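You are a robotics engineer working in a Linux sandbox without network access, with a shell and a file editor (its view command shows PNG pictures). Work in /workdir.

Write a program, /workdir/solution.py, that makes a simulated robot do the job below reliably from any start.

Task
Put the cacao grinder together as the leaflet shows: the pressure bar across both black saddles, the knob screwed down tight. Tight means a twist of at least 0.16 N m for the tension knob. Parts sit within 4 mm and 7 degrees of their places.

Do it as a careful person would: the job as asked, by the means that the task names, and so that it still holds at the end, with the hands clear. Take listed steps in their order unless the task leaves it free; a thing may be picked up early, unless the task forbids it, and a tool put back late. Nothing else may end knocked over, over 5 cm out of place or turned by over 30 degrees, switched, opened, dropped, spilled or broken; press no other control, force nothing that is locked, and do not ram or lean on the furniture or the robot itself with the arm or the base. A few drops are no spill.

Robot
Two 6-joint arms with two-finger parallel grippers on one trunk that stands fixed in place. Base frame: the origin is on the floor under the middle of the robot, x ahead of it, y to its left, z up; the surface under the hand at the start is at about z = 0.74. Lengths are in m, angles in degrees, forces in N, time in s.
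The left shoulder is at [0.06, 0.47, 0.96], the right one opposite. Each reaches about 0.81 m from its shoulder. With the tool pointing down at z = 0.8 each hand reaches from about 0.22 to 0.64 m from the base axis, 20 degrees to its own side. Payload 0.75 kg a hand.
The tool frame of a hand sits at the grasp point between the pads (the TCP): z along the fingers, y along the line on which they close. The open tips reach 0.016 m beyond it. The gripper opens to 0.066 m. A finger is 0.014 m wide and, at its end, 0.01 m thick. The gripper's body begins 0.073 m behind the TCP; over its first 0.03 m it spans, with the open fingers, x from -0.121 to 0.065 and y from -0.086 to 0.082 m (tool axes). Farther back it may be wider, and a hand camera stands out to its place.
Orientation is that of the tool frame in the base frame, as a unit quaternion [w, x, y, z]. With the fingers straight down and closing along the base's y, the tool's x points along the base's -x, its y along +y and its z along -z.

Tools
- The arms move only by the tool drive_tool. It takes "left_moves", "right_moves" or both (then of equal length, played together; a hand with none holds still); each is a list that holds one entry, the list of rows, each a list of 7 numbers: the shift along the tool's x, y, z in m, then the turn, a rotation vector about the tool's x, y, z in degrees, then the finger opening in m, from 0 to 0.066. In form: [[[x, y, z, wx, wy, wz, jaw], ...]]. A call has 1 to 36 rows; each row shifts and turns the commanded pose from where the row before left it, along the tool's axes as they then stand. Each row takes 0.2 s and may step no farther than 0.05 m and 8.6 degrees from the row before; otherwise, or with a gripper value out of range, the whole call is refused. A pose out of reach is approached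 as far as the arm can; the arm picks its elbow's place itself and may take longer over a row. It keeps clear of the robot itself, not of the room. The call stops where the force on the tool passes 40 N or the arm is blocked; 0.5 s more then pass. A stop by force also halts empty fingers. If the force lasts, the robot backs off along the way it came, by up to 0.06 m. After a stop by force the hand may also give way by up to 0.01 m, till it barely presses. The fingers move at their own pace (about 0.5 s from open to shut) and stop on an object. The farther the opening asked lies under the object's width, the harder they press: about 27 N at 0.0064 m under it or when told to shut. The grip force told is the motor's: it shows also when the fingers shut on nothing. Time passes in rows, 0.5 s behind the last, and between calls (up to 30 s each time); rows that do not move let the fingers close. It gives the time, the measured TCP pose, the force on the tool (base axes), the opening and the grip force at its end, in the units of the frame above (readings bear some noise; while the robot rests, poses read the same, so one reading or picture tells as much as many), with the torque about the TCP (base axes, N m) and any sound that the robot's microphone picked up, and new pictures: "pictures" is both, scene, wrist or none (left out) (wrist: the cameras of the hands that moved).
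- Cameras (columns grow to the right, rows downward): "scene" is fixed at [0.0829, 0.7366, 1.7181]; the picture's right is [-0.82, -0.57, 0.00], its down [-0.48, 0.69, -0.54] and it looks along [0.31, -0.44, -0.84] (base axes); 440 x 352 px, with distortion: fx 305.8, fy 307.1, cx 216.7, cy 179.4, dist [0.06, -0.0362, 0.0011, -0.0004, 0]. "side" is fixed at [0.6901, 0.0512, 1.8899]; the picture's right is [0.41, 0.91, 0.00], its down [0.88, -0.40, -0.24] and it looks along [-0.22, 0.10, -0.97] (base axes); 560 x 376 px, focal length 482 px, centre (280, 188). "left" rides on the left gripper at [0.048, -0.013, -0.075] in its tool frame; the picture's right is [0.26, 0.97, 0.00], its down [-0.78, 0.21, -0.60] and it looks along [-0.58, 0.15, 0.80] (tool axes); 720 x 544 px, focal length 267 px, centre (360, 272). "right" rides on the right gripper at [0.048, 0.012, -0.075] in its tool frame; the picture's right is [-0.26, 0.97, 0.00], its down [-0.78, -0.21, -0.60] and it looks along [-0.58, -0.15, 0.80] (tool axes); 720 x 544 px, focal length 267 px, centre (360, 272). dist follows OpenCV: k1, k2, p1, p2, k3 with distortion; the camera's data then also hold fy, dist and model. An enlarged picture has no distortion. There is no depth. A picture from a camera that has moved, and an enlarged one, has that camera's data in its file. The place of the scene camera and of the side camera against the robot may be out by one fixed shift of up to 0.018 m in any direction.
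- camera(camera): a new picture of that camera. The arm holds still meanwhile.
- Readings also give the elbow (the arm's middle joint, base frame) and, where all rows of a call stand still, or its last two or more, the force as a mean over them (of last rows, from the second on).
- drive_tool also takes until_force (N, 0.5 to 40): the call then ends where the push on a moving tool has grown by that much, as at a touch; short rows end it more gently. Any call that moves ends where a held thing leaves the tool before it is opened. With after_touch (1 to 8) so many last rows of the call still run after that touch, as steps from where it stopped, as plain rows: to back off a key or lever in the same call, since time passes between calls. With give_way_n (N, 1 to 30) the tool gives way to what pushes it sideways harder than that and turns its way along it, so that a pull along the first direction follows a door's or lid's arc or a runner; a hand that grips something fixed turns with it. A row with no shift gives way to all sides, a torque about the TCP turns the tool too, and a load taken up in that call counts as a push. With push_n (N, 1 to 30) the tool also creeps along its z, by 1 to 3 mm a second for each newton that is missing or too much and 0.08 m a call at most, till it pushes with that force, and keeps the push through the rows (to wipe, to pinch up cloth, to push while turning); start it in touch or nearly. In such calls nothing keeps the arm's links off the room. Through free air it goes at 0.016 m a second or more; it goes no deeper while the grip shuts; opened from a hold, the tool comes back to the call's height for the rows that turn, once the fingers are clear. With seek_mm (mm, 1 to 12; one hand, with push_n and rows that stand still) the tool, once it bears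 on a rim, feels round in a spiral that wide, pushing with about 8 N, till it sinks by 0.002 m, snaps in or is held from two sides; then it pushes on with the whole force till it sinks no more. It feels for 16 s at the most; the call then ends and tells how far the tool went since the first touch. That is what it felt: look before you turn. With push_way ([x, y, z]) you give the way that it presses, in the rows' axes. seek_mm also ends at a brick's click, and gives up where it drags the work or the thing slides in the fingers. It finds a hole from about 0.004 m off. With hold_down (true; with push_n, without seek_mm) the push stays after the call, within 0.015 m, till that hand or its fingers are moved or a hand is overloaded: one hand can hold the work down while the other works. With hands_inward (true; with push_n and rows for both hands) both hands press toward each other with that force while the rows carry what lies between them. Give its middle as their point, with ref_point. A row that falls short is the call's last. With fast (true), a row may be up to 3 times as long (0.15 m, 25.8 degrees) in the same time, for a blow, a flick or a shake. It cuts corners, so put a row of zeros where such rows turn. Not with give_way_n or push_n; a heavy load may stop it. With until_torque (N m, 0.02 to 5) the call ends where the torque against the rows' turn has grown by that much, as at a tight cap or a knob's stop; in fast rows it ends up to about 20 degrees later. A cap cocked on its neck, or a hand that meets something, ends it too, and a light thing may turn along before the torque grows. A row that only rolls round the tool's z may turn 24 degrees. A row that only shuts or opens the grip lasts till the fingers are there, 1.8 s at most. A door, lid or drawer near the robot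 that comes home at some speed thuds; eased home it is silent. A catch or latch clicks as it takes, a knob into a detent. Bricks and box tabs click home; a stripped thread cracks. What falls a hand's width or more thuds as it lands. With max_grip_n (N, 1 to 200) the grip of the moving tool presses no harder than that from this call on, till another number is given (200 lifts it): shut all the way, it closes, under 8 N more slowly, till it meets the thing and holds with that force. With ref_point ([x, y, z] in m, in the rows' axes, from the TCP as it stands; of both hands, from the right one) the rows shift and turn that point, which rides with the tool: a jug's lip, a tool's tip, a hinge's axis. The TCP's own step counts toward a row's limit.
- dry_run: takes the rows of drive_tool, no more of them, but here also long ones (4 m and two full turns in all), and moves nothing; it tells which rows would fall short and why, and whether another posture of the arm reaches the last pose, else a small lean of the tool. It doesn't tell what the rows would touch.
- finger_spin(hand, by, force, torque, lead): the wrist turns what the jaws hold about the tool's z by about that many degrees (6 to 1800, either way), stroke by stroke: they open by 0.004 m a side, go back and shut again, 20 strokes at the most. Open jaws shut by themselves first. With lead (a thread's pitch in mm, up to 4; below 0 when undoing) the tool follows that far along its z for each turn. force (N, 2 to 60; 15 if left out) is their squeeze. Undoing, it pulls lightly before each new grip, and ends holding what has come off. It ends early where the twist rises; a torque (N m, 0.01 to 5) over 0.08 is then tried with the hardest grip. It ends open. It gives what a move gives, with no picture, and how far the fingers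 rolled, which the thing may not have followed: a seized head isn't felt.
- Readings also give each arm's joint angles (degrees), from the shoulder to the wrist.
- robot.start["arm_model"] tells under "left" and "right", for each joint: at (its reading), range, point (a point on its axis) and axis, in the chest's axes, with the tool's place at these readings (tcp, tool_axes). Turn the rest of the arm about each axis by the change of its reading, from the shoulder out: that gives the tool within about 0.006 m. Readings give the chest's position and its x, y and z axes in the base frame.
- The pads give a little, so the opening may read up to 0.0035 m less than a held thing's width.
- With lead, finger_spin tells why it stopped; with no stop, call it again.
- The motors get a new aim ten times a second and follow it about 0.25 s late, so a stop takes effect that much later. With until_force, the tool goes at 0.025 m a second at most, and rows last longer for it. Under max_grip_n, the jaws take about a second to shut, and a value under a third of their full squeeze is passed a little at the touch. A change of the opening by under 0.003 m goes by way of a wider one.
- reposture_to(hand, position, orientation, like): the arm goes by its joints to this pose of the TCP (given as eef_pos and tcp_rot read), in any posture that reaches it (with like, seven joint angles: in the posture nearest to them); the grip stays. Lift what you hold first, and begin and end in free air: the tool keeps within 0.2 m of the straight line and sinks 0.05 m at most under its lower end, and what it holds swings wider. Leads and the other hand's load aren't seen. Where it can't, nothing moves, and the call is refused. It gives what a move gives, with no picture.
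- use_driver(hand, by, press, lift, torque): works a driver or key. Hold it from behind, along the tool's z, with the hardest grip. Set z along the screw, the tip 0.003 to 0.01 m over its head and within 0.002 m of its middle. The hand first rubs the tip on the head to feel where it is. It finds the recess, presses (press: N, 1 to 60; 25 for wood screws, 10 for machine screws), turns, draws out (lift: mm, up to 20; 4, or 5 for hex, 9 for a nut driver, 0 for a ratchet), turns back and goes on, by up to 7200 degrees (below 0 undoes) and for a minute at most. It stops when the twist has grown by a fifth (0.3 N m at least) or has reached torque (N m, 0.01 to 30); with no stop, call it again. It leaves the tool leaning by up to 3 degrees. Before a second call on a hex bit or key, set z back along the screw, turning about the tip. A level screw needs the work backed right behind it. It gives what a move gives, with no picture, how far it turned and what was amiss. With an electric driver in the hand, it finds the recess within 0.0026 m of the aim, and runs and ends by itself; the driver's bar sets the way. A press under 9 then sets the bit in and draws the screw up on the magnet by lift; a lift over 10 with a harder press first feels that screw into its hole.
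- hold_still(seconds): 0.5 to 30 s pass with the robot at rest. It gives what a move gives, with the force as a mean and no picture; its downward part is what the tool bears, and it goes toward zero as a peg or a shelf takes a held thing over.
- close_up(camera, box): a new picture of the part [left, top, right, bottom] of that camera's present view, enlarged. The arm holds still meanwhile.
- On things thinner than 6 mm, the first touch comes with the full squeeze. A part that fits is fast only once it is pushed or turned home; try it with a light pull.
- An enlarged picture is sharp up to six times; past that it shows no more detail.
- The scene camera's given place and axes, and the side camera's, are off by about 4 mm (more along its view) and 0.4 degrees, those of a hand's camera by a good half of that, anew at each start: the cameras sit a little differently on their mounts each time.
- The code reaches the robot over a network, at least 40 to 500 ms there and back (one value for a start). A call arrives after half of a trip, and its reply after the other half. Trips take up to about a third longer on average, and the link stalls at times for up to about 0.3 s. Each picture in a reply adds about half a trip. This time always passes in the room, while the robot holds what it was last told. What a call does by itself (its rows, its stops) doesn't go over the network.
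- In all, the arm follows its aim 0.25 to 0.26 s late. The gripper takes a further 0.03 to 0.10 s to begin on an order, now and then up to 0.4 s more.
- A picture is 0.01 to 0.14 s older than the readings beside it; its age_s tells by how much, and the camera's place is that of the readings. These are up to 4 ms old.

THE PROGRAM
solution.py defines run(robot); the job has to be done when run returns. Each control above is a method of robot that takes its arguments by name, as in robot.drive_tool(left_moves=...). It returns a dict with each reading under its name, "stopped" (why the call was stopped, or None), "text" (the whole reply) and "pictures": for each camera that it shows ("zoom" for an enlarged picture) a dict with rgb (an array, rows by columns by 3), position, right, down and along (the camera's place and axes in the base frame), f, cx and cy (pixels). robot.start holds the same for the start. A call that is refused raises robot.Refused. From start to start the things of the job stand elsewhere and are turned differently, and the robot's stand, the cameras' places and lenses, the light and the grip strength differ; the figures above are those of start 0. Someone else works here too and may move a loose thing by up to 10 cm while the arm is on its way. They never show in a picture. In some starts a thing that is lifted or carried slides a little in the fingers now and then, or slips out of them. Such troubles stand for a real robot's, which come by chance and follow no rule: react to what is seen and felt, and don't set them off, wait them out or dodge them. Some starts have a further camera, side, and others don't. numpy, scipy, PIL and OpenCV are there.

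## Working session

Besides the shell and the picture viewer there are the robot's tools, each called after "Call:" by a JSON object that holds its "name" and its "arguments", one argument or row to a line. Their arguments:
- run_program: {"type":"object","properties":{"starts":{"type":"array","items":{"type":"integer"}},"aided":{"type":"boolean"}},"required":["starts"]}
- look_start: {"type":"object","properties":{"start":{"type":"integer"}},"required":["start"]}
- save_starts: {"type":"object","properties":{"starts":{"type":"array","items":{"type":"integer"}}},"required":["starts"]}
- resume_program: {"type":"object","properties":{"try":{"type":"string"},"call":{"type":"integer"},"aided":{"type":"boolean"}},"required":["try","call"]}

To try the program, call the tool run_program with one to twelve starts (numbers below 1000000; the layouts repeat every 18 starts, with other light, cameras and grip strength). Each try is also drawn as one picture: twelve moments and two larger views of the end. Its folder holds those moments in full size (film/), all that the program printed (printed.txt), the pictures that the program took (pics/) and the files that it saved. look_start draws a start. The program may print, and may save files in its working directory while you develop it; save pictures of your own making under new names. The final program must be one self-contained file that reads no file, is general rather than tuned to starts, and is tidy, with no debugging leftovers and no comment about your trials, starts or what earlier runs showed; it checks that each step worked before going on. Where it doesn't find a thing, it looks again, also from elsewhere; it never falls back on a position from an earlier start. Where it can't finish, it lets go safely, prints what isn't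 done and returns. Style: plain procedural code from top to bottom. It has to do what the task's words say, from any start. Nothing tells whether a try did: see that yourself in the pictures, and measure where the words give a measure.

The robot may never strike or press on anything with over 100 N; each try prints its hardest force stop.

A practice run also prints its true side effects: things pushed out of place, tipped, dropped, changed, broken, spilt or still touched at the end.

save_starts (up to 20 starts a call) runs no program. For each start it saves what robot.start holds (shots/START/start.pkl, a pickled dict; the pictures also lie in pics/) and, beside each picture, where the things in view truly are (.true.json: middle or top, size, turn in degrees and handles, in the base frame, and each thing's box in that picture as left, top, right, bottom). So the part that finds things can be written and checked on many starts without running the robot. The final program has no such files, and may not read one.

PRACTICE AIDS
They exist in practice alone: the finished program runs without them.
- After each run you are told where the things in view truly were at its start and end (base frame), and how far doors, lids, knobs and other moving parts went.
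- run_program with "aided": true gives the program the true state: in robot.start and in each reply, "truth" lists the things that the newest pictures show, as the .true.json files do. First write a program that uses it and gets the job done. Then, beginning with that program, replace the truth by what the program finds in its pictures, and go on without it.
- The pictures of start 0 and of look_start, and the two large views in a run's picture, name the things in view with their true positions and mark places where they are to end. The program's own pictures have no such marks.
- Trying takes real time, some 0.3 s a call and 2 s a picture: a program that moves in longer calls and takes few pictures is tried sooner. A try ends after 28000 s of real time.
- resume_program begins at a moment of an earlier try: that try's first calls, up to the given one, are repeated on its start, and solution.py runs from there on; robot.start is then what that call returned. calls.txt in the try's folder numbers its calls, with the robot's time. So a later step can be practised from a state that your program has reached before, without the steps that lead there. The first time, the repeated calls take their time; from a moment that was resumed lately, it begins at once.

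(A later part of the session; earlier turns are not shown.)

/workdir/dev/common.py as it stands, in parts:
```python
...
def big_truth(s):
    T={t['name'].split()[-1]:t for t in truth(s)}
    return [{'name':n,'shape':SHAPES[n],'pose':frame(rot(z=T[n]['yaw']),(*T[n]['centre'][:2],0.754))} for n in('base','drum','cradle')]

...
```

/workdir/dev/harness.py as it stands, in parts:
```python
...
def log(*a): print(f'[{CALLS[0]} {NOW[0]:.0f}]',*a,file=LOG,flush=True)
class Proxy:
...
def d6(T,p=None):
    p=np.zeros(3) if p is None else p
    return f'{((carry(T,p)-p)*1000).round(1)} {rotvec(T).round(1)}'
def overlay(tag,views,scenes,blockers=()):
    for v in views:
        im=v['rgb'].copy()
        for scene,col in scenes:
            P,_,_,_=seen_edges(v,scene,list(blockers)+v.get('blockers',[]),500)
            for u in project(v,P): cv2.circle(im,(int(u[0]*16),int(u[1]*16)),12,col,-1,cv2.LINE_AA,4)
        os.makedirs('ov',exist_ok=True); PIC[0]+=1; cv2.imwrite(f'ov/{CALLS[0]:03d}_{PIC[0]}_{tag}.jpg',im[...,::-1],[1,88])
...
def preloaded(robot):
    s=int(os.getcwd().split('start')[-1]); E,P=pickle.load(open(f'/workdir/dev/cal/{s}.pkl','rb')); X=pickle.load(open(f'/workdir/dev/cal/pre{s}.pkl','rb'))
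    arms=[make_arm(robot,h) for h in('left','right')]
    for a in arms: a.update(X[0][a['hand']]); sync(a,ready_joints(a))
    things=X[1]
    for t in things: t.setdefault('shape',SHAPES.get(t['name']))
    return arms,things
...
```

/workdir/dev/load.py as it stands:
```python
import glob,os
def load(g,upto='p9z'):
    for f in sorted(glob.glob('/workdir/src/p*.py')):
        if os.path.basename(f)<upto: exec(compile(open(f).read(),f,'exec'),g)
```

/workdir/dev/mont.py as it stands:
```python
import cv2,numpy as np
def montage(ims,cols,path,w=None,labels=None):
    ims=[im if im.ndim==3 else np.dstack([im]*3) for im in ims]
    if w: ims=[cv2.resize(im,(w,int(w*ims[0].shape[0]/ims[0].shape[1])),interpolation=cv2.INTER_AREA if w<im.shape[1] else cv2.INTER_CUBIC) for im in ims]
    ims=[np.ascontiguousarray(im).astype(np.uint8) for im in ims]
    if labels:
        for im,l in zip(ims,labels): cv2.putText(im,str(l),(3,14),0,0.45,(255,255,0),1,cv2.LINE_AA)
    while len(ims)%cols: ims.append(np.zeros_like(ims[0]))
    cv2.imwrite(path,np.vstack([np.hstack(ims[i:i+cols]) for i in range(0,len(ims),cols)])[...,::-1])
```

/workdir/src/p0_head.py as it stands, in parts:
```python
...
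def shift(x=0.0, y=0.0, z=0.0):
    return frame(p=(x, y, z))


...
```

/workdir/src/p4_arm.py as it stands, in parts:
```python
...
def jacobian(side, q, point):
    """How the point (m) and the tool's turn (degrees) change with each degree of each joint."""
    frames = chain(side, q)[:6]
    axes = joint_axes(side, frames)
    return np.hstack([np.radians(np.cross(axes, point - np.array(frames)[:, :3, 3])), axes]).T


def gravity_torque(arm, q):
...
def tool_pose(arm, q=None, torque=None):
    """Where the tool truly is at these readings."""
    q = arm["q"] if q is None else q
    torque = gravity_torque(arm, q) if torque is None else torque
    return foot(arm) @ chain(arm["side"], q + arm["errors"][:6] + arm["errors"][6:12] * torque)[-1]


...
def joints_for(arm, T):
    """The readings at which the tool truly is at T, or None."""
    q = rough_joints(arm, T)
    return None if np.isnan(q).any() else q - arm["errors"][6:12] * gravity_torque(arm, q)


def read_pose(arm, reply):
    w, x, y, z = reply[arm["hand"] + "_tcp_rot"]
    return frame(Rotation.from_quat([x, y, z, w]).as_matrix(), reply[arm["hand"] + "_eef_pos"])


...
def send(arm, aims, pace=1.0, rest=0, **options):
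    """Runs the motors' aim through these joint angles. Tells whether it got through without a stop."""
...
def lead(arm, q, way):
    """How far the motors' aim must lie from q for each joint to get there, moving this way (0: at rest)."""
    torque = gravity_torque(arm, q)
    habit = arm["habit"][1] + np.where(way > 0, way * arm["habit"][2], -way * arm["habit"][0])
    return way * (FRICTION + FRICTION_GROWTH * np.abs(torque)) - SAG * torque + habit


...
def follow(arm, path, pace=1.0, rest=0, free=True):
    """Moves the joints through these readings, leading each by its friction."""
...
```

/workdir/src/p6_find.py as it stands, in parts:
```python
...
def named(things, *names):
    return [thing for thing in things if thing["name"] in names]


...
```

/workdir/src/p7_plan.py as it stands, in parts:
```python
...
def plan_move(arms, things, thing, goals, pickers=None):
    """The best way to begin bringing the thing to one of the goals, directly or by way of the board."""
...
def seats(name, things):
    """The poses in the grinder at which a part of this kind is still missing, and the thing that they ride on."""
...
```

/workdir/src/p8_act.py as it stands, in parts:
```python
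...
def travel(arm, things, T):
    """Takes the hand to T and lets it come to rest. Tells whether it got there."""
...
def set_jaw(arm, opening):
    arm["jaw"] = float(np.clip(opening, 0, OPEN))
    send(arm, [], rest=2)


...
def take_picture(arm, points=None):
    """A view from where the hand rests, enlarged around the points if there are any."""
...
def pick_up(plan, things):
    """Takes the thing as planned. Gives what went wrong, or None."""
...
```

View /workdir/runs/010_start12/film.png

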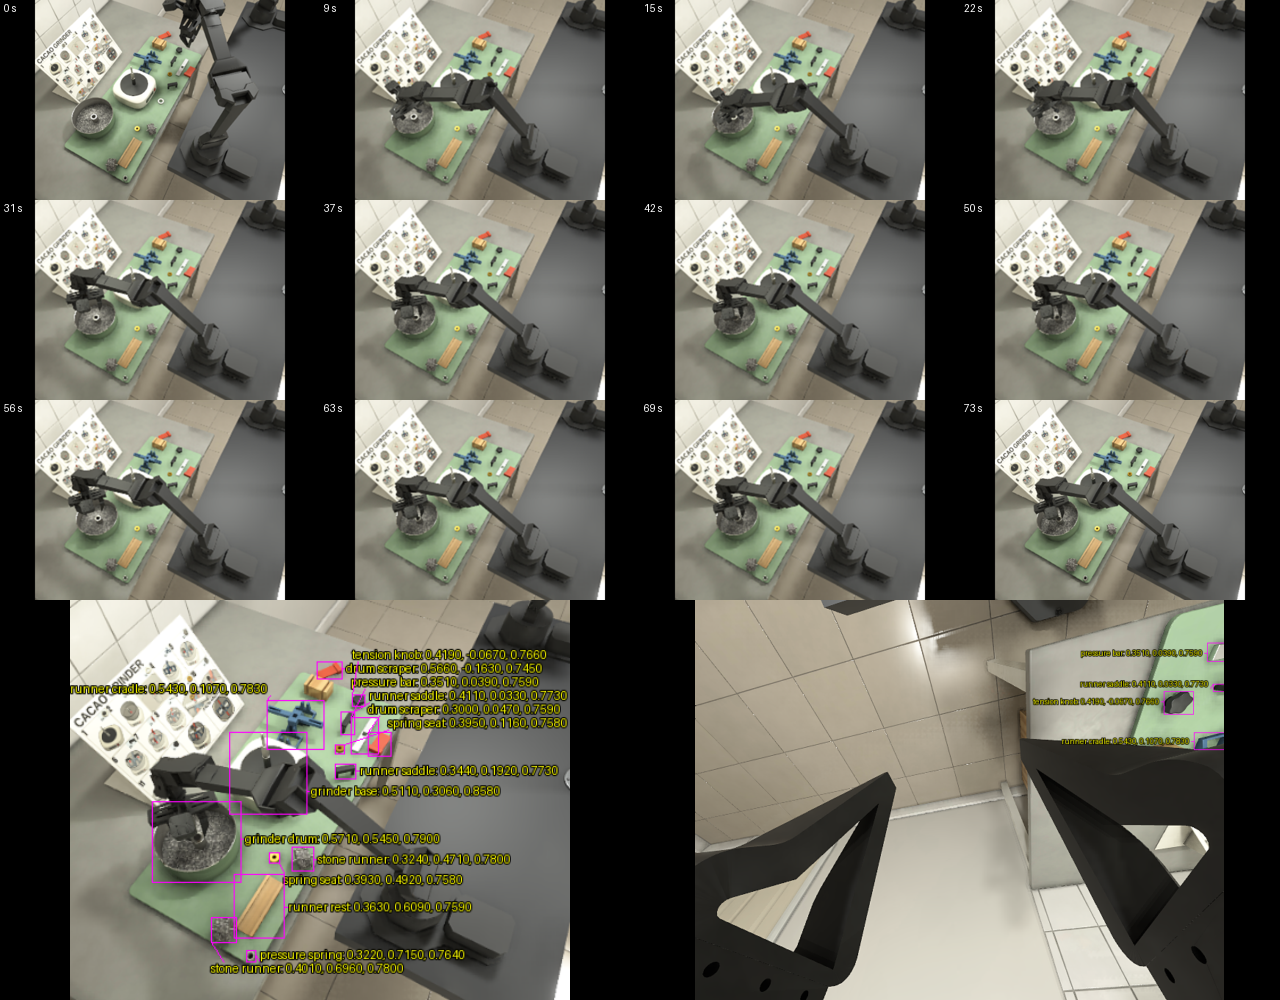

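```bash
cd /workdir; cat > solution.py <<'EOF'
import sys; sys.path.insert(0,'/workdir/dev')
from load import load; load(globals()); exec(open('/workdir/dev/harness.py').read())
def run(robot):
    robot=Proxy(robot); arms,things=preloaded(robot); a=arms[0]
    p=plan_move(arms,things,named(things,'drum')[0],seats('drum',things)[0])
    real=globals()['move_vertically']
    def mv(arm,T,*x,**k):
        if arm['held']: return True
        return real(arm,T,*x,**k)
    globals()['move_vertically']=mv
    pick_up(p,things); a['load']=0; T0=tool_pose(a); q0=a['q'].copy(); log(a['reply']['text'])
    for h in list(range(4,64,4))+list(range(52,0,-8)):
        q=joints_for(a,shift(z=h*MM)@T0); ok=send(a,[q+lead(a,q,0)],rest=2); r=a['reply']
        log(h,d6(tool_pose(a)@inv(T0),T0[:3,3]),r['left_wrist_force'],r.get('left_mean force'),r['left_torque'],(a['aim']-a['q']).round(2),round(gap(a['command'],read_pose(a,r))[0]*1000))
        if h in(40,60): overlay('up',[take_picture(a)],[([(SHAPES['drum'],tool_pose(a)@a['hold'])],(255,0,255))])
        if not ok: log(r['text']); break
    set_jaw(a,0.05)
EOF
```

```text
(no output)
```

Call:
{"name": "run_program", "arguments": {
  "starts": [12]
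}}

```text
start 12: the program ran to its end; ended at 65 s after 38 calls; force stops 0; side effects: none; picture: runs/011_start12/film.png
truly, at the start (base frame, m): grinder base middle [0.511, 0.306, 0.858], turned -91.0 degrees; grinder drum middle [0.598, 0.547, 0.79], turned 2.0 degrees; thrust ring middle [0.36, 0.3, 0.758], turned 151.0 degrees; runner cradle middle [0.543, 0.107, 0.783], turned 94.0 degrees; stone runner middle [0.324, 0.471, 0.78], turned -136.0 degrees; runner saddle middle [0.344, 0.192, 0.773], turned 40.0 degrees; drum scraper middle [0.3, 0.047, 0.759], turned 176.0 degrees; spring seat middle [0.393, 0.492, 0.758], turned 139.0 degrees; stone runner middle [0.401, 0.696, 0.78], turned -154.0 degrees; runner saddle middle [0.411, 0.033, 0.773], turned -91.0 degrees; drum scraper middle [0.566, -0.163, 0.745], turned -37.0 degrees; spring seat middle [0.395, 0.116, 0.758], turned 1.0 degrees; pressure bar middle [0.351, 0.039, 0.759], turned -91.0 degrees; pressure spring middle [0.322, 0.715, 0.764], turned 88.0 degrees; tension knob middle [0.419, -0.067, 0.766], turned -27.0 degrees; scraper holder middle [0.549, -0.055, 0.774], turned -91.0 degrees
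truly, at the end (base frame, m): grinder base middle [0.511, 0.306, 0.858], turned -91.0 degrees; grinder drum middle [0.596, 0.546, 0.79], turned -3.0 degrees; thrust ring middle [0.36, 0.3, 0.758], turned 151.0 degrees; runner cradle middle [0.543, 0.107, 0.783], turned 94.0 degrees; stone runner middle [0.324, 0.471, 0.78], turned -136.0 degrees; runner saddle middle [0.344, 0.192, 0.773], turned 40.0 degrees; drum scraper middle [0.3, 0.047, 0.759], turned 176.0 degrees; spring seat middle [0.393, 0.492, 0.758], turned 139.0 degrees; stone runner middle [0.401, 0.696, 0.78], turned -154.0 degrees; runner saddle middle [0.411, 0.033, 0.773], turned -91.0 degrees; drum scraper middle [0.566, -0.163, 0.745], turned -37.0 degrees; spring seat middle [0.395, 0.116, 0.758], turned 1.0 degrees; pressure bar middle [0.351, 0.039, 0.759], turned -91.0 degrees; pressure spring middle [0.322, 0.715, 0.764], turned 88.0 degrees; tension knob middle [0.419, -0.067, 0.766], turned -27.0 degrees; runner rest middle [0.363, 0.609, 0.759], turned -91.0 degrees
```

```bash
cd /workdir/runs/011_start12; tail -n +10 log.txt; ls ov
```

```text
left_eef_pos: [0.5977, 0.5426, 0.8055]
left_tcp_rot: [0.101, 0.131, 0.986, -0.015]
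left_wrist_force: [-7.9, -1.4, -0.3]
left_mean force: [-7.18, -1.15, -0.12]
left_torque: [-0.01, -0.15, 0.08]
left_gripper_width: 0.0315
left_gripper_force: 20.9
left_joint angles: [-9.6, 41.4, 0.0, 77.4, 6.5, 50.9, -28.4]
left_elbow: [0.296, 0.5071, 1.143]
right_eef_pos: [0.3017, -0.47, 1.0979]
right_tcp_rot: [-0.006, 0.0, 1.0, 0.0]
right_wrist_force: [3.9, -0.3, 1.2]
right_mean force: [4.33, 0.66, 1.15]
right_torque: [0.02, 0.07, -0.03]
right_gripper_width: 0.0661
right_gripper_force: 0.1
right_joint angles: [0.0, -21.3, 0.0, 104.3, 0.0, 97.7, -0.1]
right_elbow: [0.0047, -0.469, 1.2605]
left joints allow a turn about the tool's z of: [140.0, -200.0]
chest position: [0.0001, 0.0, 0.96]
chest axes: [[1.0, 0.0, 0.0], [0.0, 1.0, 0.0], [0.0, 0.0, 1.0]]
[14 26] 4 [-0.9 -0.2  0.2] [-0.   0.3 -0.1] [-5.5, -2.0, -3.9] [-4.33, -1.06, -3.23] [0.13, -0.41, 0.08] [-0.01 -1.72 -0.53  0.06  0.18  0.14] 20
[15 28] 8 [-2.5 -0.4  0.2] [-0.   0.9 -0.2] [-6.1, -0.2, -7.0] [-5.43, -0.96, -5.09] [0.23, -0.38, 0.07] [-0.02 -2.12 -0.55  0.11  0.04  0.23] 25
[16 29] 12 [-3.7 -0.3  0.5] [-0.   1.3 -0.4] [-4.3, -0.7, -7.7] [-1.98, -0.12, -6.69] [0.2, -0.42, 0.06] [-0.01 -2.49 -0.59  0.2   0.    0.32] 28
[17 31] 16 [-5.2 -0.6  0.8] [-0.1  1.9 -0.5] [-5.9, -0.2, -9.2] [-5.15, -0.36, -9.03] [0.26, -0.37, 0.03] [-0.01 -2.87 -0.57  0.23 -0.2   0.38] 32
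[18 33] 20 [-6.2 -0.7  0.9] [-0.1  2.2 -0.4] [-3.8, -0.5, -9.8] [-3.23, -0.13, -10.05] [0.21, -0.39, 0.05] [-0.02 -3.21 -0.7   0.26 -0.03  0.32] 36
[19 34] 24 [-7.7 -0.9  1.1] [-0.3  2.7 -0.4] [-2.6, 0.2, -11.6] [-2.02, 0.33, -12.11] [0.22, -0.32, 0.03] [-0.01 -3.57 -0.78  0.22 -0.13  0.34] 40
[20 36] 28 [-9.1 -1.1  1.9] [-0.3  3.1 -0.5] [-0.7, 0.9, -14.8] [-1.03, 0.54, -13.46] [0.22, -0.38, 0.05] [ 0.   -3.84 -0.88  0.22 -0.19  0.4 ] 44
[21 38] 32 [-9.8 -1.4  2.8] [-0.4  3.4 -0.4] [-0.2, 1.0, -16.2] [0.47, 0.38, -16.08] [0.21, -0.35, 0.07] [-0.01 -4.12 -0.96  0.19 -0.12  0.36] 47
[22 39] 36 [-10.4  -1.2   4.2] [-0.5  3.7 -0.4] [1.2, 0.3, -17.2] [0.8, 0.36, -16.79] [0.12, -0.34, 0.01] [ 0.03 -4.39 -0.98  0.15 -0.11  0.44] 49
[23 41] 40 [-11.4  -1.8   4.7] [-0.6  4.  -0.4] [3.7, 0.1, -18.5] [4.4, 0.95, -18.43] [0.09, -0.25, 0.02] [-0.   -4.69 -1.12  0.11 -0.05  0.44] 53
[25 43] 44 [-12.3  -2.1   6. ] [-0.7  4.3 -0.4] [2.1, 0.8, -19.3] [1.71, 0.62, -18.93] [0.05, -0.24, -0.03] [-0.01 -4.9  -1.28  0.06  0.01  0.41] 56
[26 45] 48 [-13.   -2.4   6.8] [-0.7  4.7 -0.2] [15.9, 3.3, -18.3] [10.01, 1.86, -19.35] [-0.13, 0.3, -0.03] [-0.04 -5.18 -1.38  0.12  0.08  0.18] 59
[27 47] 52 [-13.2  -2.1   7.7] [-0.7  4.7 -0.1] [8.5, 1.0, -22.1] [6.64, 1.19, -21.5] [0.02, -0.27, 0.03] [-0.03 -5.43 -1.54  0.15  0.42  0.13] 62
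[28 48] 56 [-13.2  -2.4   9.6] [-0.8  5.  -0.1] [6.4, 1.4, -21.8] [6.59, 1.42, -22.09] [0.04, -0.29, 0.02] [-0.05 -5.68 -1.48  0.1   0.37  0.13] 64
[29 50] 60 [-13.5  -2.5  11. ] [-0.8  5.2 -0.1] [8.4, 3.1, -23.1] [7.67, 1.57, -22.54] [0.01, -0.28, 0.01] [-0.04 -5.93 -1.53  0.06  0.43  0.14] 66
[31 53] 52 [-10.7  -1.9  12.7] [-0.7  4.4 -0. ] [19.3, 3.4, -17.7] [18.3, 3.2, -18.34] [-0.07, 0.34, -0.03] [-0.04 -5.21 -0.94  0.13 -0.04 -0.  ] 56
[32 54] 44 [-8.6 -1.6 12.5] [-0.5  3.5  0.1] [20.3, 3.6, -15.0] [19.58, 3.79, -15.4] [-0.06, 0.34, -0.03] [-0.07 -4.47 -0.79  0.22 -0.01 -0.21] 49
[33 56] 36 [-6.4 -1.1 12.4] [-0.3  2.8  0.2] [14.7, 2.3, -12.8] [14.94, 2.59, -13.09] [0.04, 0.35, 0.0] [-0.07 -3.78 -0.5   0.32 -0.22 -0.37] 40
[34 58] 28 [-6.6 -1.3  9.3] [-0.2  2.3  0.2] [11.1, 2.8, -11.8] [11.63, 1.85, -10.7] [0.03, 0.34, -0.04] [-0.12 -3.04 -0.94  0.39  0.02 -0.45] 36
[35 59] 20 [-4.2 -0.8  9.5] [0.  1.5 0.2] [6.7, 1.7, -8.5] [7.05, 0.93, -8.21] [0.03, 0.4, -0.07] [-0.12 -2.33 -0.62  0.47 -0.23 -0.5 ] 28
[36 61] 12 [-3.5 -0.5  7.3] [0.1 0.9 0.2] [4.0, -0.1, -6.0] [4.07, 0.58, -6.58] [0.05, 0.36, -0.05] [-0.1  -1.59 -0.89  0.46 -0.08 -0.49] 22
[37 62] 4 [-2.  -0.5  3.8] [0.2 0.5 0.2] [1.3, -0.5, -4.1] [1.19, -0.03, -4.36] [0.07, 0.43, -0.02] [-0.13 -1.21 -0.71  0.48 -0.23 -0.58] 17
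[38 64]   jaw 50.0 50.2 0.0
004_1_lying_drum.jpg
024_2_up.jpg
030_3_up.jpg
```

```bash
cd /workdir/runs/011_start12; python3 -c "
import cv2,numpy as np
cv2.imwrite('/tmp/m.png',np.hstack([cv2.resize(cv2.imread(f),None,fx=.8,fy=.8) for f in('ov/004_1_lying_drum.jpg','ov/030_3_up.jpg')]))"; head -10 log.txt; grep -rn -i "mass\|kg\|weigh" /workdir/shots/12/pics/*.true.json | head -3; python3 -c "
import json;print(json.load(open('/workdir/shots/12/pics/000_scene.true.json'))['things'][:4])"; ls /workdir/shots/12/pics
```

```text
[3 9]   travel left True [-1.2  0.   7.9] [ 0.  -0.2  0.1] q [-10.  36.  76.   7.  57. -29.]
[4 9]   refit drum [-0.7 -0.2  1.2] [0.2 0.5 1.1] 0.7
[4 9]   refit drum [ 0.6 -0.   0.1] [ 0.1  0.2 -0.1] 0.68
[5 12]    vert z 824.0 [-1.7  0.4 -0.9] F [2.6, 0.4, 3.7] w 40.7 lag [ 0.   0.  -0.6  0.3  0.2 -0.2]
[7 14]   settle [-1.7  0.4 -0.9] -> [ 0.4 -0.1 -0.9] [-0.  -0.6  0.1] 2
[8 17]    vert z 809.0 [-1.1 -0.3 -2.4] F [-1.0, 0.3, 3.7] w 40.7 lag [-0.  -0.4 -0.1  0.4 -0.4 -0.6]
[12 23]   settle [-1.1 -0.3 -1.4] -> [-1.2 -0.9 -0.2] [-0.1  0.9 -0. ] 4
[13 24]   jaw 0 31.5 20.9
[13 24] t: 24.3
left_eef_pos: [0.5977, 0.5426, 0.8055]
[{'name': 'grinder base', 'centre': [0.511, 0.306, 0.858], 'size': [0.2, 0.201, 0.208], 'yaw': -91.0, 'tilt': 0, 'foot_top_z': [0.754, 0.962], 'box': [137, 116, 213, 192]}, {'name': 'grinder drum', 'centre': [0.598, 0.547, 0.79], 'size': [0.19, 0.19, 0.072], 'yaw': 2.0, 'tilt': 0, 'foot_top_z': [0.754, 0.826], 'box': [64, 171, 142, 245]}, {'name': 'thrust ring', 'centre': [0.36, 0.3, 0.758], 'size': [0.032, 0.032, 0.008], 'yaw': 151.0, 'tilt': 0, 'foot_top_z': [0.754, 0.762], 'box': [216, 173, 226, 183]}, {'name': 'runner cradle', 'centre': [0.543, 0.107, 0.783], 'size': [0.155, 0.172, 0.059], 'yaw': 94.0, 'tilt': 0, 'foot_top_z':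 [0.754, 0.813], 'box': [173, 88, 223, 131]}]
000_left.json
000_left.png
000_left.true.json
000_right.json
000_right.png
000_right.true.json
000_scene.json
000_scene.png
000_scene.true.json
000_side.json
000_side.png
000_side.true.json
```

View /tmp/m.png

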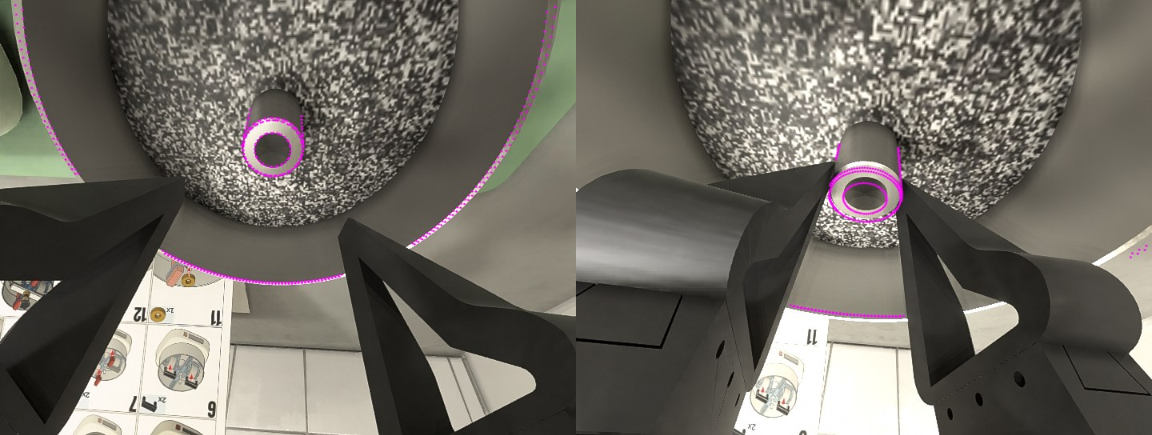

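```bash
cd /workdir; cat > solution.py <<'EOF'
import sys; sys.path.insert(0,'/workdir/dev')
from load import load; load(globals()); exec(open('/workdir/dev/harness.py').read())
def run(robot):
    robot=Proxy(robot); arms,things=preloaded(robot); a=arms[0]
    p=plan_move(arms,things,named(things,'drum')[0],seats('drum',things)[0])
    real=globals()['move_vertically']
    def mv(arm,T,*x,**k):
        if arm['held']: return True
        return real(arm,T,*x,**k)
    globals()['move_vertically']=mv
    pick_up(p,things); a['load']=0; T0=tool_pose(a); q0=a['q'].copy()
    for h in [3,3,3,4,5,6,8,10,12,14,16,20,24,28,32,36,32,28,24,20,16,12,8,4,0,0,0]:
        q=joints_for(a,shift(z=h*MM)@T0); ok=send(a,[a['aim']+np.clip((q-a['q'])*1.5,-1,1)],rest=2,pictures='scene'); r=a['reply']
        t=[t for t in LAST['truth'] if 'drum' in t['name'] and 'scraper' not in t['name']]
        log(h,d6(tool_pose(a)@inv(T0),T0[:3,3]),r.get('left_mean force'),(a['aim']-a['q']).round(2),round(gap(a['command'],read_pose(a,r))[0]*1000),[(x['centre'],x['tilt'],x['foot_top_z'][0]) for x in t])
        if not ok: log(r['text'][:300]); break
    set_jaw(a,0.05)
EOF
```

```text
(no output)
```

Call:
{"name": "run_program", "arguments": {
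  "starts": [12],
  "aided": true
}}

```text
start 12: the program ran to its end; ended at 39 s after 20 calls; force stops 0; side effects: none; picture: runs/012_start12/film.png
truly, at the start (base frame, m): grinder base middle [0.511, 0.306, 0.858], turned -91.0 degrees; grinder drum middle [0.598, 0.547, 0.79], turned 2.0 degrees; thrust ring middle [0.36, 0.3, 0.758], turned 151.0 degrees; runner cradle middle [0.543, 0.107, 0.783], turned 94.0 degrees; stone runner middle [0.324, 0.471, 0.78], turned -136.0 degrees; runner saddle middle [0.344, 0.192, 0.773], turned 40.0 degrees; drum scraper middle [0.3, 0.047, 0.759], turned 176.0 degrees; spring seat middle [0.393, 0.492, 0.758], turned 139.0 degrees; stone runner middle [0.401, 0.696, 0.78], turned -154.0 degrees; runner saddle middle [0.411, 0.033, 0.773], turned -91.0 degrees; drum scraper middle [0.566, -0.163, 0.745], turned -37.0 degrees; spring seat middle [0.395, 0.116, 0.758], turned 1.0 degrees; pressure bar middle [0.351, 0.039, 0.759], turned -91.0 degrees; pressure spring middle [0.322, 0.715, 0.764], turned 88.0 degrees; tension knob middle [0.419, -0.067, 0.766], turned -27.0 degrees; scraper holder middle [0.549, -0.055, 0.774], turned -91.0 degrees
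truly, at the end (base frame, m): grinder base middle [0.511, 0.306, 0.858], turned -91.0 degrees; grinder drum middle [0.596, 0.545, 0.79], turned -6.0 degrees; thrust ring middle [0.36, 0.3, 0.758], turned 151.0 degrees; runner cradle middle [0.543, 0.107, 0.783], turned 94.0 degrees; stone runner middle [0.324, 0.471, 0.78], turned -136.0 degrees; runner saddle middle [0.344, 0.192, 0.773], turned 40.0 degrees; drum scraper middle [0.3, 0.047, 0.759], turned 176.0 degrees; spring seat middle [0.393, 0.492, 0.758], turned 139.0 degrees; stone runner middle [0.401, 0.696, 0.78], turned -154.0 degrees; runner saddle middle [0.411, 0.033, 0.773], turned -91.0 degrees; drum scraper middle [0.566, -0.163, 0.745], turned -37.0 degrees; spring seat middle [0.395, 0.116, 0.758], turned 1.0 degrees; pressure bar middle [0.351, 0.039, 0.759], turned -91.0 degrees; pressure spring middle [0.322, 0.715, 0.764], turned 88.0 degrees; tension knob middle [0.419, -0.067, 0.766], turned -27.0 degrees; runner rest middle [0.363, 0.609, 0.759], turned -91.0 degrees
```

```bash
cd /workdir/runs/012_start12; tail -n +8 log.txt
```

```text
[9 18]   jaw 0 32.0 21.1
[10 20] 3 [-0.1 -0.   0. ] [ 0. -0.  0.] [6.19, 1.13, -3.31] [ 0.01 -1.85 -0.15 -0.03  0.39  0.14] 19 [([0.598, 0.547, 0.79], 0, 0.754)]
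[11 22] 3 [-1.9 -0.3  0.1] [-0.   0.5 -0.1] [6.85, 1.09, -5.24] [ 0.01 -2.2  -0.35 -0.    0.43  0.27] 23 [([0.596, 0.546, 0.79], 0, 0.754)]
[12 24] 3 [-2.5 -0.5  0.2] [-0.   0.7 -0.2] [-0.22, 0.02, -8.04] [-0.03 -2.51 -0.52  0.17 -0.07  0.3 ] 28 [([0.596, 0.546, 0.79], 0, 0.754)]
[13 26] 4 [-1.7 -0.4  0.4] [0.  0.5 0. ] [5.83, 1.56, -9.86] [-0.11 -2.96 -0.7   0.45 -0.27  0.09] 35 [([0.596, 0.546, 0.79], 0, 0.754)]
[14 27] 5 [-1.6 -0.4  0.8] [-0.3  0.5  0.2] [-4.66, -1.05, -13.34] [-0.1  -3.56 -0.86  0.35 -0.28 -0.07] 42 [([0.596, 0.546, 0.791], 0, 0.754)]
[15 29] 6 [-1.4  0.4  1.8] [-0.2  0.6  0.1] [-2.18, -0.38, -16.43] [ 0.   -4.28 -0.82  0.21 -0.44 -0.17] 49 [([0.597, 0.547, 0.791], 0, 0.754)]
[16 31] 8 [-0.6  0.8  3. ] [0.  0.3 0. ] [14.69, 3.09, -18.18] [ 0.1  -5.17 -0.75  0.28 -0.22 -0.19] 56 [([0.597, 0.547, 0.79], 0, 0.754)]
[17 33] 10 [-2.3 -0.6  3.5] [-0.  1.  0.] [10.75, 3.04, -21.47] [ 0.05 -6.12 -0.65  0.56 -0.32 -0.44] 65 [([0.596, 0.546, 0.79], 0, 0.754)]
[18 35] 12 [-1.8 -2.2  4.5] [-0.3  0.8 -0.6] [19.43, 3.2, -24.48] [-0.09 -7.05 -0.58  0.34 -0.48  0.07] 74 [([0.596, 0.544, 0.79], 0, 0.754)]
[19 37] STOPPED drive_tool stopped in row 3 (left hand): the arm was blocked; the commanded pose is now the measured one
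[19 37] 14 [-2.  -1.1  5.9] [-0.1  0.9 -0.1] [22.9, 3.52, -25.59] [0. 0. 0. 0. 0. 0.] 0 [([0.596, 0.545, 0.79], 0, 0.754)]
[19 37] t: 37.0
left_eef_pos: [0.5955, 0.5421, 0.8115]
left_tcp_rot: [0.099, 0.162, 0.982, -0.022]
left_wrist_force: [1.0, 0.2, -0.7]
left_mean force: [22.9, 3.52, -25.59]
left_torque: [-0.14, 0.23, 0.02]
left_gripper_width: 0.0312
left_gripper_force: 21.4
left_joint angles: [-9.9, 40.8, 0.0, 77.2, 7.7, 52.
[20 39]   jaw 50.0 50.3 0.1
```

```bash
cd /workdir/dev; python3 -c "
from common import *
for s in range(18):
    b,d,c=[t['pose'][:2,3] for t in big_truth(s)]; print(s,d,round(norm(d-SHOULDER[:2]),3),b,round(norm(b-SHOULDER[:2]),3),round(norm(b-[.06,-.47]),3))
"
```

```text
0 [0.568 0.579] 0.52 [0.525 0.322] 0.488 0.918
1 [0.541 0.47 ] 0.481 [0.517 0.167] 0.548 0.784
2 [0.577 0.451] 0.517 [0.515 0.215] 0.522 0.822
3 [0.483 0.395] 0.43 [0.462 0.16 ] 0.508 0.747
4 [0.588 0.492] 0.528 [0.51  0.234] 0.508 0.836
5 [0.533 0.445] 0.474 [0.512 0.21 ] 0.521 0.817
6 [0.527 0.528] 0.471 [0.511 0.293] 0.484 0.886
7 [0.603 0.54 ] 0.547 [0.634 0.232] 0.621 0.907
8 [0.57  0.638] 0.537 [0.515 0.321] 0.479 0.913
9 [0.57  0.393] 0.516 [0.519 0.179] 0.543 0.795
10 [0.557 0.406] 0.501 [0.512 0.11 ] 0.578 0.735
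11 [0.513 0.416] 0.456 [0.469 0.088] 0.56 0.692
12 [0.598 0.547] 0.543 [0.511 0.306] 0.48 0.898
13 [0.451 0.489] 0.391 [0.467 0.265] 0.456 0.84
14 [0.602 0.58 ] 0.553 [0.561 0.264] 0.542 0.889
15 [0.541 0.488] 0.481 [0.512 0.21 ] 0.521 0.817
16 [0.594 0.527] 0.537 [0.562 0.26 ] 0.544 0.886
17 [0.557 0.395] 0.503 [0.511 0.16 ] 0.547 0.775
```

```bash
cd /workdir; cat > solution.py <<'EOF'
import sys; sys.path.insert(0,'/workdir/dev')
from load import load; load(globals()); exec(open('/workdir/dev/harness.py').read())
def run(robot):
    robot=Proxy(robot); arms,things=preloaded(robot); a=arms[0]
    p=plan_move(arms,things,named(things,'drum')[0],seats('drum',things)[0])
    real=globals()['move_vertically']
    def mv(arm,T,*x,**k):
        if arm['held']: return True
        return real(arm,T,*x,**k)
    globals()['move_vertically']=mv
    pick_up(p,things); a['load']=0; T0=tool_pose(a); q0=a['q'].copy()
    for h in [3,3,4,5,6,8,10,12,14,16,20,24,28,32,36,40,44,40,36,32,28,24,20,16,12,8,4,0,0,0]:
        q=joints_for(a,shift(z=h*MM)@T0); ok=send(a,[a['aim']+np.clip((q-a['q'])*1.0,-1,1)],rest=2,pictures='scene'); r=a['reply']
        t=[t for t in LAST['truth'] if 'drum' in t['name'] and 'scraper' not in t['name']]
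        log(h,d6(tool_pose(a)@inv(T0),T0[:3,3]),r.get('left_mean force'),(a['aim']-a['q']).round(2),round(gap(a['command'],read_pose(a,r))[0]*1000),[(x['centre'],x['tilt'],x['foot_top_z'][0]) for x in t])
        if not ok: log(r['text'][:300]); break
    log(a['q'],gravity_torque(a,a['q']))
    set_jaw(a,0.05)
EOF
```

```text
(no output)
```

Call:
{"name": "run_program", "arguments": {
  "starts": [13],
  "aided": true
}}

```text
start 13: the program ran to its end; ended at 55 s after 42 calls; force stops 0; side effects: none; picture: runs/013_start13/film.png
truly, at the start (base frame, m): grinder base middle [0.467, 0.265, 0.858], turned -90.0 degrees; grinder drum middle [0.451, 0.489, 0.79], turned 175.0 degrees; thrust ring middle [0.315, 0.441, 0.758], turned 176.0 degrees; runner cradle middle [0.479, 0.033, 0.783], turned -177.0 degrees; stone runner middle [0.301, 0.671, 0.78], turned 49.0 degrees; runner saddle middle [0.361, 0.099, 0.773], turned -46.0 degrees; drum scraper middle [0.519, -0.162, 0.757], turned -64.0 degrees; spring seat middle [0.288, 0.167, 0.758], turned 176.0 degrees; stone runner middle [0.393, 0.667, 0.78], turned 39.0 degrees; runner saddle middle [0.395, -0.093, 0.773], turned -6.0 degrees; drum scraper middle [0.569, -0.177, 0.779], turned 150.0 degrees; spring seat middle [0.299, 0.215, 0.758], turned -159.0 degrees; pressure bar middle [0.316, -0.084, 0.759], turned -78.0 degrees; pressure spring middle [0.288, 0.091, 0.764], turned 125.0 degrees; tension knob middle [0.604, 0.192, 0.766], turned -9.0 degrees; green cutting board middle [0.427, 0.265, 0.747], turned -90.0 degrees
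truly, at the end (base frame, m): grinder base middle [0.467, 0.265, 0.858], turned -90.0 degrees; grinder drum middle [0.451, 0.488, 0.79], turned 175.0 degrees; thrust ring middle [0.315, 0.441, 0.758], turned 176.0 degrees; runner cradle middle [0.479, 0.033, 0.783], turned -177.0 degrees; stone runner middle [0.301, 0.671, 0.78], turned 49.0 degrees; runner saddle middle [0.361, 0.099, 0.773], turned -46.0 degrees; drum scraper middle [0.519, -0.162, 0.757], turned -64.0 degrees; spring seat middle [0.288, 0.167, 0.758], turned 176.0 degrees; stone runner middle [0.393, 0.667, 0.78], turned 39.0 degrees; runner saddle middle [0.395, -0.093, 0.773], turned -6.0 degrees; drum scraper middle [0.569, -0.177, 0.779], turned 150.0 degrees; spring seat middle [0.299, 0.215, 0.758], turned -159.0 degrees; pressure bar middle [0.316, -0.084, 0.759], turned -78.0 degrees; pressure spring middle [0.288, 0.091, 0.764], turned 125.0 degrees; tension knob middle [0.604, 0.192, 0.766], turned -9.0 degrees; runner rest middle [0.311, 0.565, 0.759], turned -90.0 degrees
```

```bash
cd /workdir/runs/013_start13; tail -n +6 log.txt
```

```text
[6 10]    vert z 808.9 [ 0.6 -0.9 -2. ] F [2.1, -1.1, 4.4] w 41.3 lag [-0.  -0.2  0.1 -0.5 -0.1  0.7]
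[10 14]   settle [ 0.6 -0.9 -1. ] -> [-0.1 -1.6 -0.7] [-1.   0.3  0. ] 4
[11 16]   jaw 0 31.2 33.4
[12 17] 3 [-0.1 -0.1 -0. ] [-0.   0.1 -0.1] [-1.11, -0.59, -2.57] [ 0.05 -1.41 -0.24 -0.01  0.16  0.43] 12 [([0.451, 0.488, 0.79], 0, 0.754)]
[13 18] 3 [-1.1 -0.1 -0. ] [ 0.1  0.4 -0.5] [-0.26, -0.65, -5.69] [ 0.06 -1.85 -0.22 -0.03  0.12  1.02] 15 [([0.45, 0.488, 0.79], 0, 0.754)]
[14 19] 4 [-1.4 -0.1  0.1] [ 0.3  0.4 -0.5] [4.65, 0.46, -7.58] [-0.05 -2.39 -0.26  0.38  0.28  1.12] 19 [([0.45, 0.488, 0.79], 0, 0.754)]
[15 21] 5 [-1.6 -0.2  1. ] [-0.2  0.5  0.1] [5.3, 0.72, -12.06] [-0.01 -2.94 -0.31  0.19  0.33  1.19] 23 [([0.449, 0.488, 0.791], 1, 0.754)]
[16 22] 6 [-2.2 -0.4  2.6] [-0.4  0.6  0.6] [11.12, 1.58, -16.63] [ 0.04 -3.36 -0.43 -0.1   0.23  0.8 ] 27 [([0.449, 0.487, 0.792], 1, 0.754)]
[17 23] 8 [-3.5  0.3  5.2] [-0.1  0.9  0.5] [4.99, 0.18, -18.95] [ 0.09 -3.6  -0.61  0.28 -0.2   0.01] 31 [([0.447, 0.488, 0.795], 1, 0.756)]
[18 24] 10 [-1.7 -0.4  8.8] [-0.1  0.2 -0.2] [4.5, 0.55, -17.64] [ 0.09 -3.63 -0.84  0.13 -0.22  0.31] 33 [([0.449, 0.488, 0.799], 1, 0.761)]
[19 26] 12 [-1.7  0.2 11.2] [-0.1  0.2  0.1] [0.0, 0.13, -20.37] [ 0.15 -3.6  -1.08  0.1  -0.21  0.24] 35 [([0.449, 0.488, 0.801], 1, 0.763)]
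[20 27] 14 [-0.2  0.5 15.5] [ 0.3 -0.2  0. ] [0.47, 0.9, -19.57] [ 0.1  -3.28 -1.21  0.59 -0.14 -0.21] 33 [([0.451, 0.489, 0.805], 1, 0.767)]
[21 28] 16 [ 0.5 -1.6 16.3] [-0.3 -0.2 -0.1] [-0.68, -0.72, -18.86] [ 0.04 -3.24 -1.29 -0.2   0.02  0.44] 33 [([0.452, 0.486, 0.806], 1, 0.767)]
[22 30] 20 [ 0.1 -0.1 18.7] [-0.   0.   0.1] [-0.05, -0.42, -19.97] [ 0.02 -3.45 -1.3  -0.18  0.22  0.41] 34 [([0.451, 0.488, 0.808], 1, 0.77)]
[23 31] 24 [-0.5  0.1 24.5] [-0.1  0.2  0.1] [-0.03, -0.98, -19.84] [ 0.09 -3.37 -1.26 -0.27 -0.07  0.44] 33 [([0.451, 0.488, 0.814], 1, 0.776)]
[24 32] 28 [ 0.5  0.4 27.2] [-0.1  0.1 -0.1] [0.06, -0.91, -20.25] [ 0.19 -3.61 -1.06 -0.44 -0.19  0.78] 34 [([0.452, 0.488, 0.817], 1, 0.779)]
[25 34] 32 [ 1.   1.4 33.2] [ 0.3 -0.2  0.2] [2.35, 0.89, -18.8] [ 0.24 -3.52 -0.91  0.07 -0.19  0.3 ] 32 [([0.452, 0.49, 0.823], 1, 0.785)]
[26 35] 36 [-0.3  0.9 35.6] [0.1 0.  0.2] [3.73, 0.91, -18.74] [ 0.31 -3.53 -0.98  0.26 -0.09  0.09] 32 [([0.451, 0.489, 0.826], 1, 0.787)]
[27 36] 40 [-0.8  0.2 39.2] [-0.   0.2  0.1] [-0.22, 0.64, -20.04] [ 0.34 -3.6  -1.01  0.33 -0.21 -0.08] 33 [([0.451, 0.488, 0.829], 1, 0.791)]
[28 37] 44 [ 0.2 -0.4 45.2] [-0.1  0.2 -0.2] [0.12, 0.44, -19.55] [ 0.34 -3.57 -0.72  0.29 -0.77  0.08] 32 [([0.452, 0.488, 0.835], 1, 0.797)]
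[29 38] 40 [ 2.3 -0.1 45.9] [ 0.1 -0.5 -0.3] [9.36, 1.47, -14.32] [ 0.3  -2.97 -0.23  0.45 -1.13  0.12] 26 [([0.454, 0.488, 0.836], 1, 0.797)]
[30 40] 36 [ 0.7 -0.7 43.1] [-0.1 -0.9  0.1] [7.85, 1.25, -10.24] [ 0.25 -1.91 -0.49  0.22 -0.77  0.12] 19 [([0.452, 0.487, 0.833], 2, 0.793)]
[31 41] 32 [ 3.6 -0.2 43.7] [ 0.2 -1.8 -0.1] [-0.48, 0.26, -6.57] [ 0.2  -0.93 -0.58  0.06 -0.55  0.34] 12 [([0.455, 0.488, 0.833], 2, 0.792)]
[32 42] 28 [ 3.4 -0.  36.5] [ 0.1 -1.4  0. ] [0.51, 0.0, -4.87] [ 0.14 -1.01 -0.54  0.04 -0.34  0.32] 12 [([0.455, 0.488, 0.826], 2, 0.786)]
[33 44] 24 [ 2.2 -0.3 30.4] [ 0.1 -1.  -0.1] [1.99, -0.34, -4.23] [ 0.1  -0.82 -0.54 -0.11 -0.29  0.54] 11 [([0.454, 0.488, 0.82], 2, 0.78)]
[34 45] 20 [ 0.7  0.4 23.4] [ 0.2 -0.4  0.1] [1.55, 1.14, -5.01] [ 0.05 -0.75 -0.6   0.31 -0.3   0.08] 11 [([0.452, 0.489, 0.813], 1, 0.774)]
[35 46] 16 [-0.  -0.  16.9] [ 0.1  0.  -0.1] [-0.58, -0.83, -5.09] [-0.02 -0.74 -0.54  0.64 -0.47 -0.14] 11 [([0.451, 0.488, 0.807], 1, 0.769)]
[36 48] 12 [-0.2 -0.4 12. ] [-0.3  0.2  0.1] [0.15, -0.7, -4.79] [ 0.06 -0.8  -0.41  0.22 -0.83  0.08] 11 [([0.451, 0.488, 0.802], 1, 0.763)]
[37 49] 8 [0.8 0.  7.8] [-0.2 -0.2  0.1] [1.77, 0.17, -4.7] [ 0.14 -0.89 -0.36 -0.22 -0.64  0.39] 11 [([0.452, 0.488, 0.797], 1, 0.758)]
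[38 50] 4 [0.1 0.5 2.3] [ 0.  -0.1 -0.1] [2.2, 0.44, -4.23] [ 0.22 -1.14 -0.42 -0.43 -0.28  0.76] 12 [([0.451, 0.489, 0.792], 1, 0.753)]
[39 51] 0 [0.7 0.5 1.8] [ 0.2 -0.3 -0.1] [-0.48, 0.36, -2.14] [ 0.23 -0.86 -0.46 -0.23 -0.17  0.75] 10 [([0.452, 0.489, 0.791], 1, 0.754)]
[40 53] 0 [0.9 0.5 1.5] [ 0.2 -0.5  0. ] [2.03, 1.04, -1.29] [ 0.2  -0.58 -0.61 -0.04  0.23  0.63] 8 [([0.452, 0.489, 0.791], 1, 0.754)]
[41 54] 0 [-0.2  0.2  0.8] [ 0.4 -0.1 -0.5] [-6.59, -0.21, -2.82] [ 0.08 -0.42 -0.65  0.64  0.21  0.52] 8 [([0.451, 0.488, 0.79], 0, 0.754)]
[41 54] [ -6.5   19.11 119.7   15.33  30.08 -30.77] [ 0.    5.38  2.49 -0.07  0.16  0.  ]
[42 55]   jaw 50.0 50.3 0.0
```

```bash
cd /workdir; cat > solution.py <<'EOF'
import sys; sys.path.insert(0,'/workdir/dev')
from load import load; load(globals()); exec(open('/workdir/dev/harness.py').read())
def run(robot):
    robot=Proxy(robot); arms,things=preloaded(robot); a=arms[0]
    p=plan_move(arms,things,named(things,'drum')[0],seats('drum',things)[0])
    real=globals()['move_vertically']
    def mv(arm,T,*x,**k):
        if arm['held']: return True
        return real(arm,T,*x,**k)
    globals()['move_vertically']=mv
    def show(tag):
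        r=a['reply']; J=jacobian(1,a['q'],read_pose(a,r)[:3,3]); tau=np.degrees(J[:3].T@np.array(r.get('left_mean force',r['left_wrist_force'])))+J[3:].T@np.array(r['left_torque'])
        P=tool_pose(a); log(tag,'r',round(norm(P[:2,3]-SHOULDER[:2]),3),'z',round(P[2,3],3),'q',a['q'][[1,2,4]].round(1),'lag',(a['aim']-a['q'])[[1,2,4]].round(2),'tau',tau[[1,2,4]].round(2),'g',gravity_torque(a,a['q'])[[1,2]].round(1),round(gap(a['command'],read_pose(a,r))[0]*1000))
    def sweep(T0,radii):
        for r in radii:
            T=shift(x=r,z=0.07)@T0; q=joints_for(a,T)
            if not follow(a,[q],0.4,free=False): return
            show('at'); q=a['q'].copy()
            for j,d in((1,-4),(1,-3),(1,5),(1,2),(2,-4),(2,4)):
                ok=send(a,[a['aim']+np.eye(6)[j]*d],0.25,rest=3); show(f'{j} {d}')
                if not ok: return
    T0=p['from']@p['grip']; travel(a,things,shift(z=.07)@T0); sweep(T0,(0,.1,.2))
    pick_up(p,things); a['load']=0; T0=tool_pose(a); log('LOADED')
    real(a,shift(z=0.07)@T0,0.2); sweep(T0,(0,.05,.1,.15,.2))
    follow(a,[joints_for(a,shift(z=.07)@T0)],0.4,free=False); real(a,shift(z=0.005)@T0,0.2)
    set_jaw(a,0.05)
EOF
```

```text
(no output)
```

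Call:
{"name": "run_program", "arguments": {
  "starts": [13],
  "aided": true
}}

```text
start 13: the program ran to its end; ended at 106 s after 61 calls; force stops 1, the hardest at 40 N; side effects: none; picture: runs/014_start13/film.png
truly, at the start (base frame, m): grinder base middle [0.467, 0.265, 0.858], turned -90.0 degrees; grinder drum middle [0.451, 0.489, 0.79], turned 175.0 degrees; thrust ring middle [0.315, 0.441, 0.758], turned 176.0 degrees; runner cradle middle [0.479, 0.033, 0.783], turned -177.0 degrees; stone runner middle [0.301, 0.671, 0.78], turned 49.0 degrees; runner saddle middle [0.361, 0.099, 0.773], turned -46.0 degrees; drum scraper middle [0.519, -0.162, 0.757], turned -64.0 degrees; spring seat middle [0.288, 0.167, 0.758], turned 176.0 degrees; stone runner middle [0.393, 0.667, 0.78], turned 39.0 degrees; runner saddle middle [0.395, -0.093, 0.773], turned -6.0 degrees; drum scraper middle [0.569, -0.177, 0.779], turned 150.0 degrees; spring seat middle [0.299, 0.215, 0.758], turned -159.0 degrees; pressure bar middle [0.316, -0.084, 0.759], turned -78.0 degrees; pressure spring middle [0.288, 0.091, 0.764], turned 125.0 degrees; tension knob middle [0.604, 0.192, 0.766], turned -9.0 degrees; green cutting board middle [0.427, 0.265, 0.747], turned -90.0 degrees
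truly, at the end (base frame, m): grinder base middle [0.467, 0.265, 0.858], turned -90.0 degrees; grinder drum middle [0.455, 0.488, 0.79], turned 173.0 degrees; thrust ring middle [0.315, 0.441, 0.758], turned 176.0 degrees; runner cradle middle [0.479, 0.033, 0.783], turned -177.0 degrees; stone runner middle [0.301, 0.671, 0.78], turned 49.0 degrees; runner saddle middle [0.361, 0.099, 0.773], turned -46.0 degrees; drum scraper middle [0.519, -0.162, 0.757], turned -64.0 degrees; spring seat middle [0.288, 0.167, 0.758], turned 176.0 degrees; stone runner middle [0.393, 0.667, 0.78], turned 39.0 degrees; runner saddle middle [0.395, -0.093, 0.773], turned -6.0 degrees; drum scraper middle [0.569, -0.177, 0.779], turned 150.0 degrees; spring seat middle [0.299, 0.215, 0.758], turned -159.0 degrees; pressure bar middle [0.316, -0.084, 0.759], turned -78.0 degrees; pressure spring middle [0.288, 0.091, 0.764], turned 125.0 degrees; tension knob middle [0.604, 0.192, 0.766], turned -9.0 degrees; runner rest middle [0.311, 0.565, 0.759], turned -90.0 degrees
```

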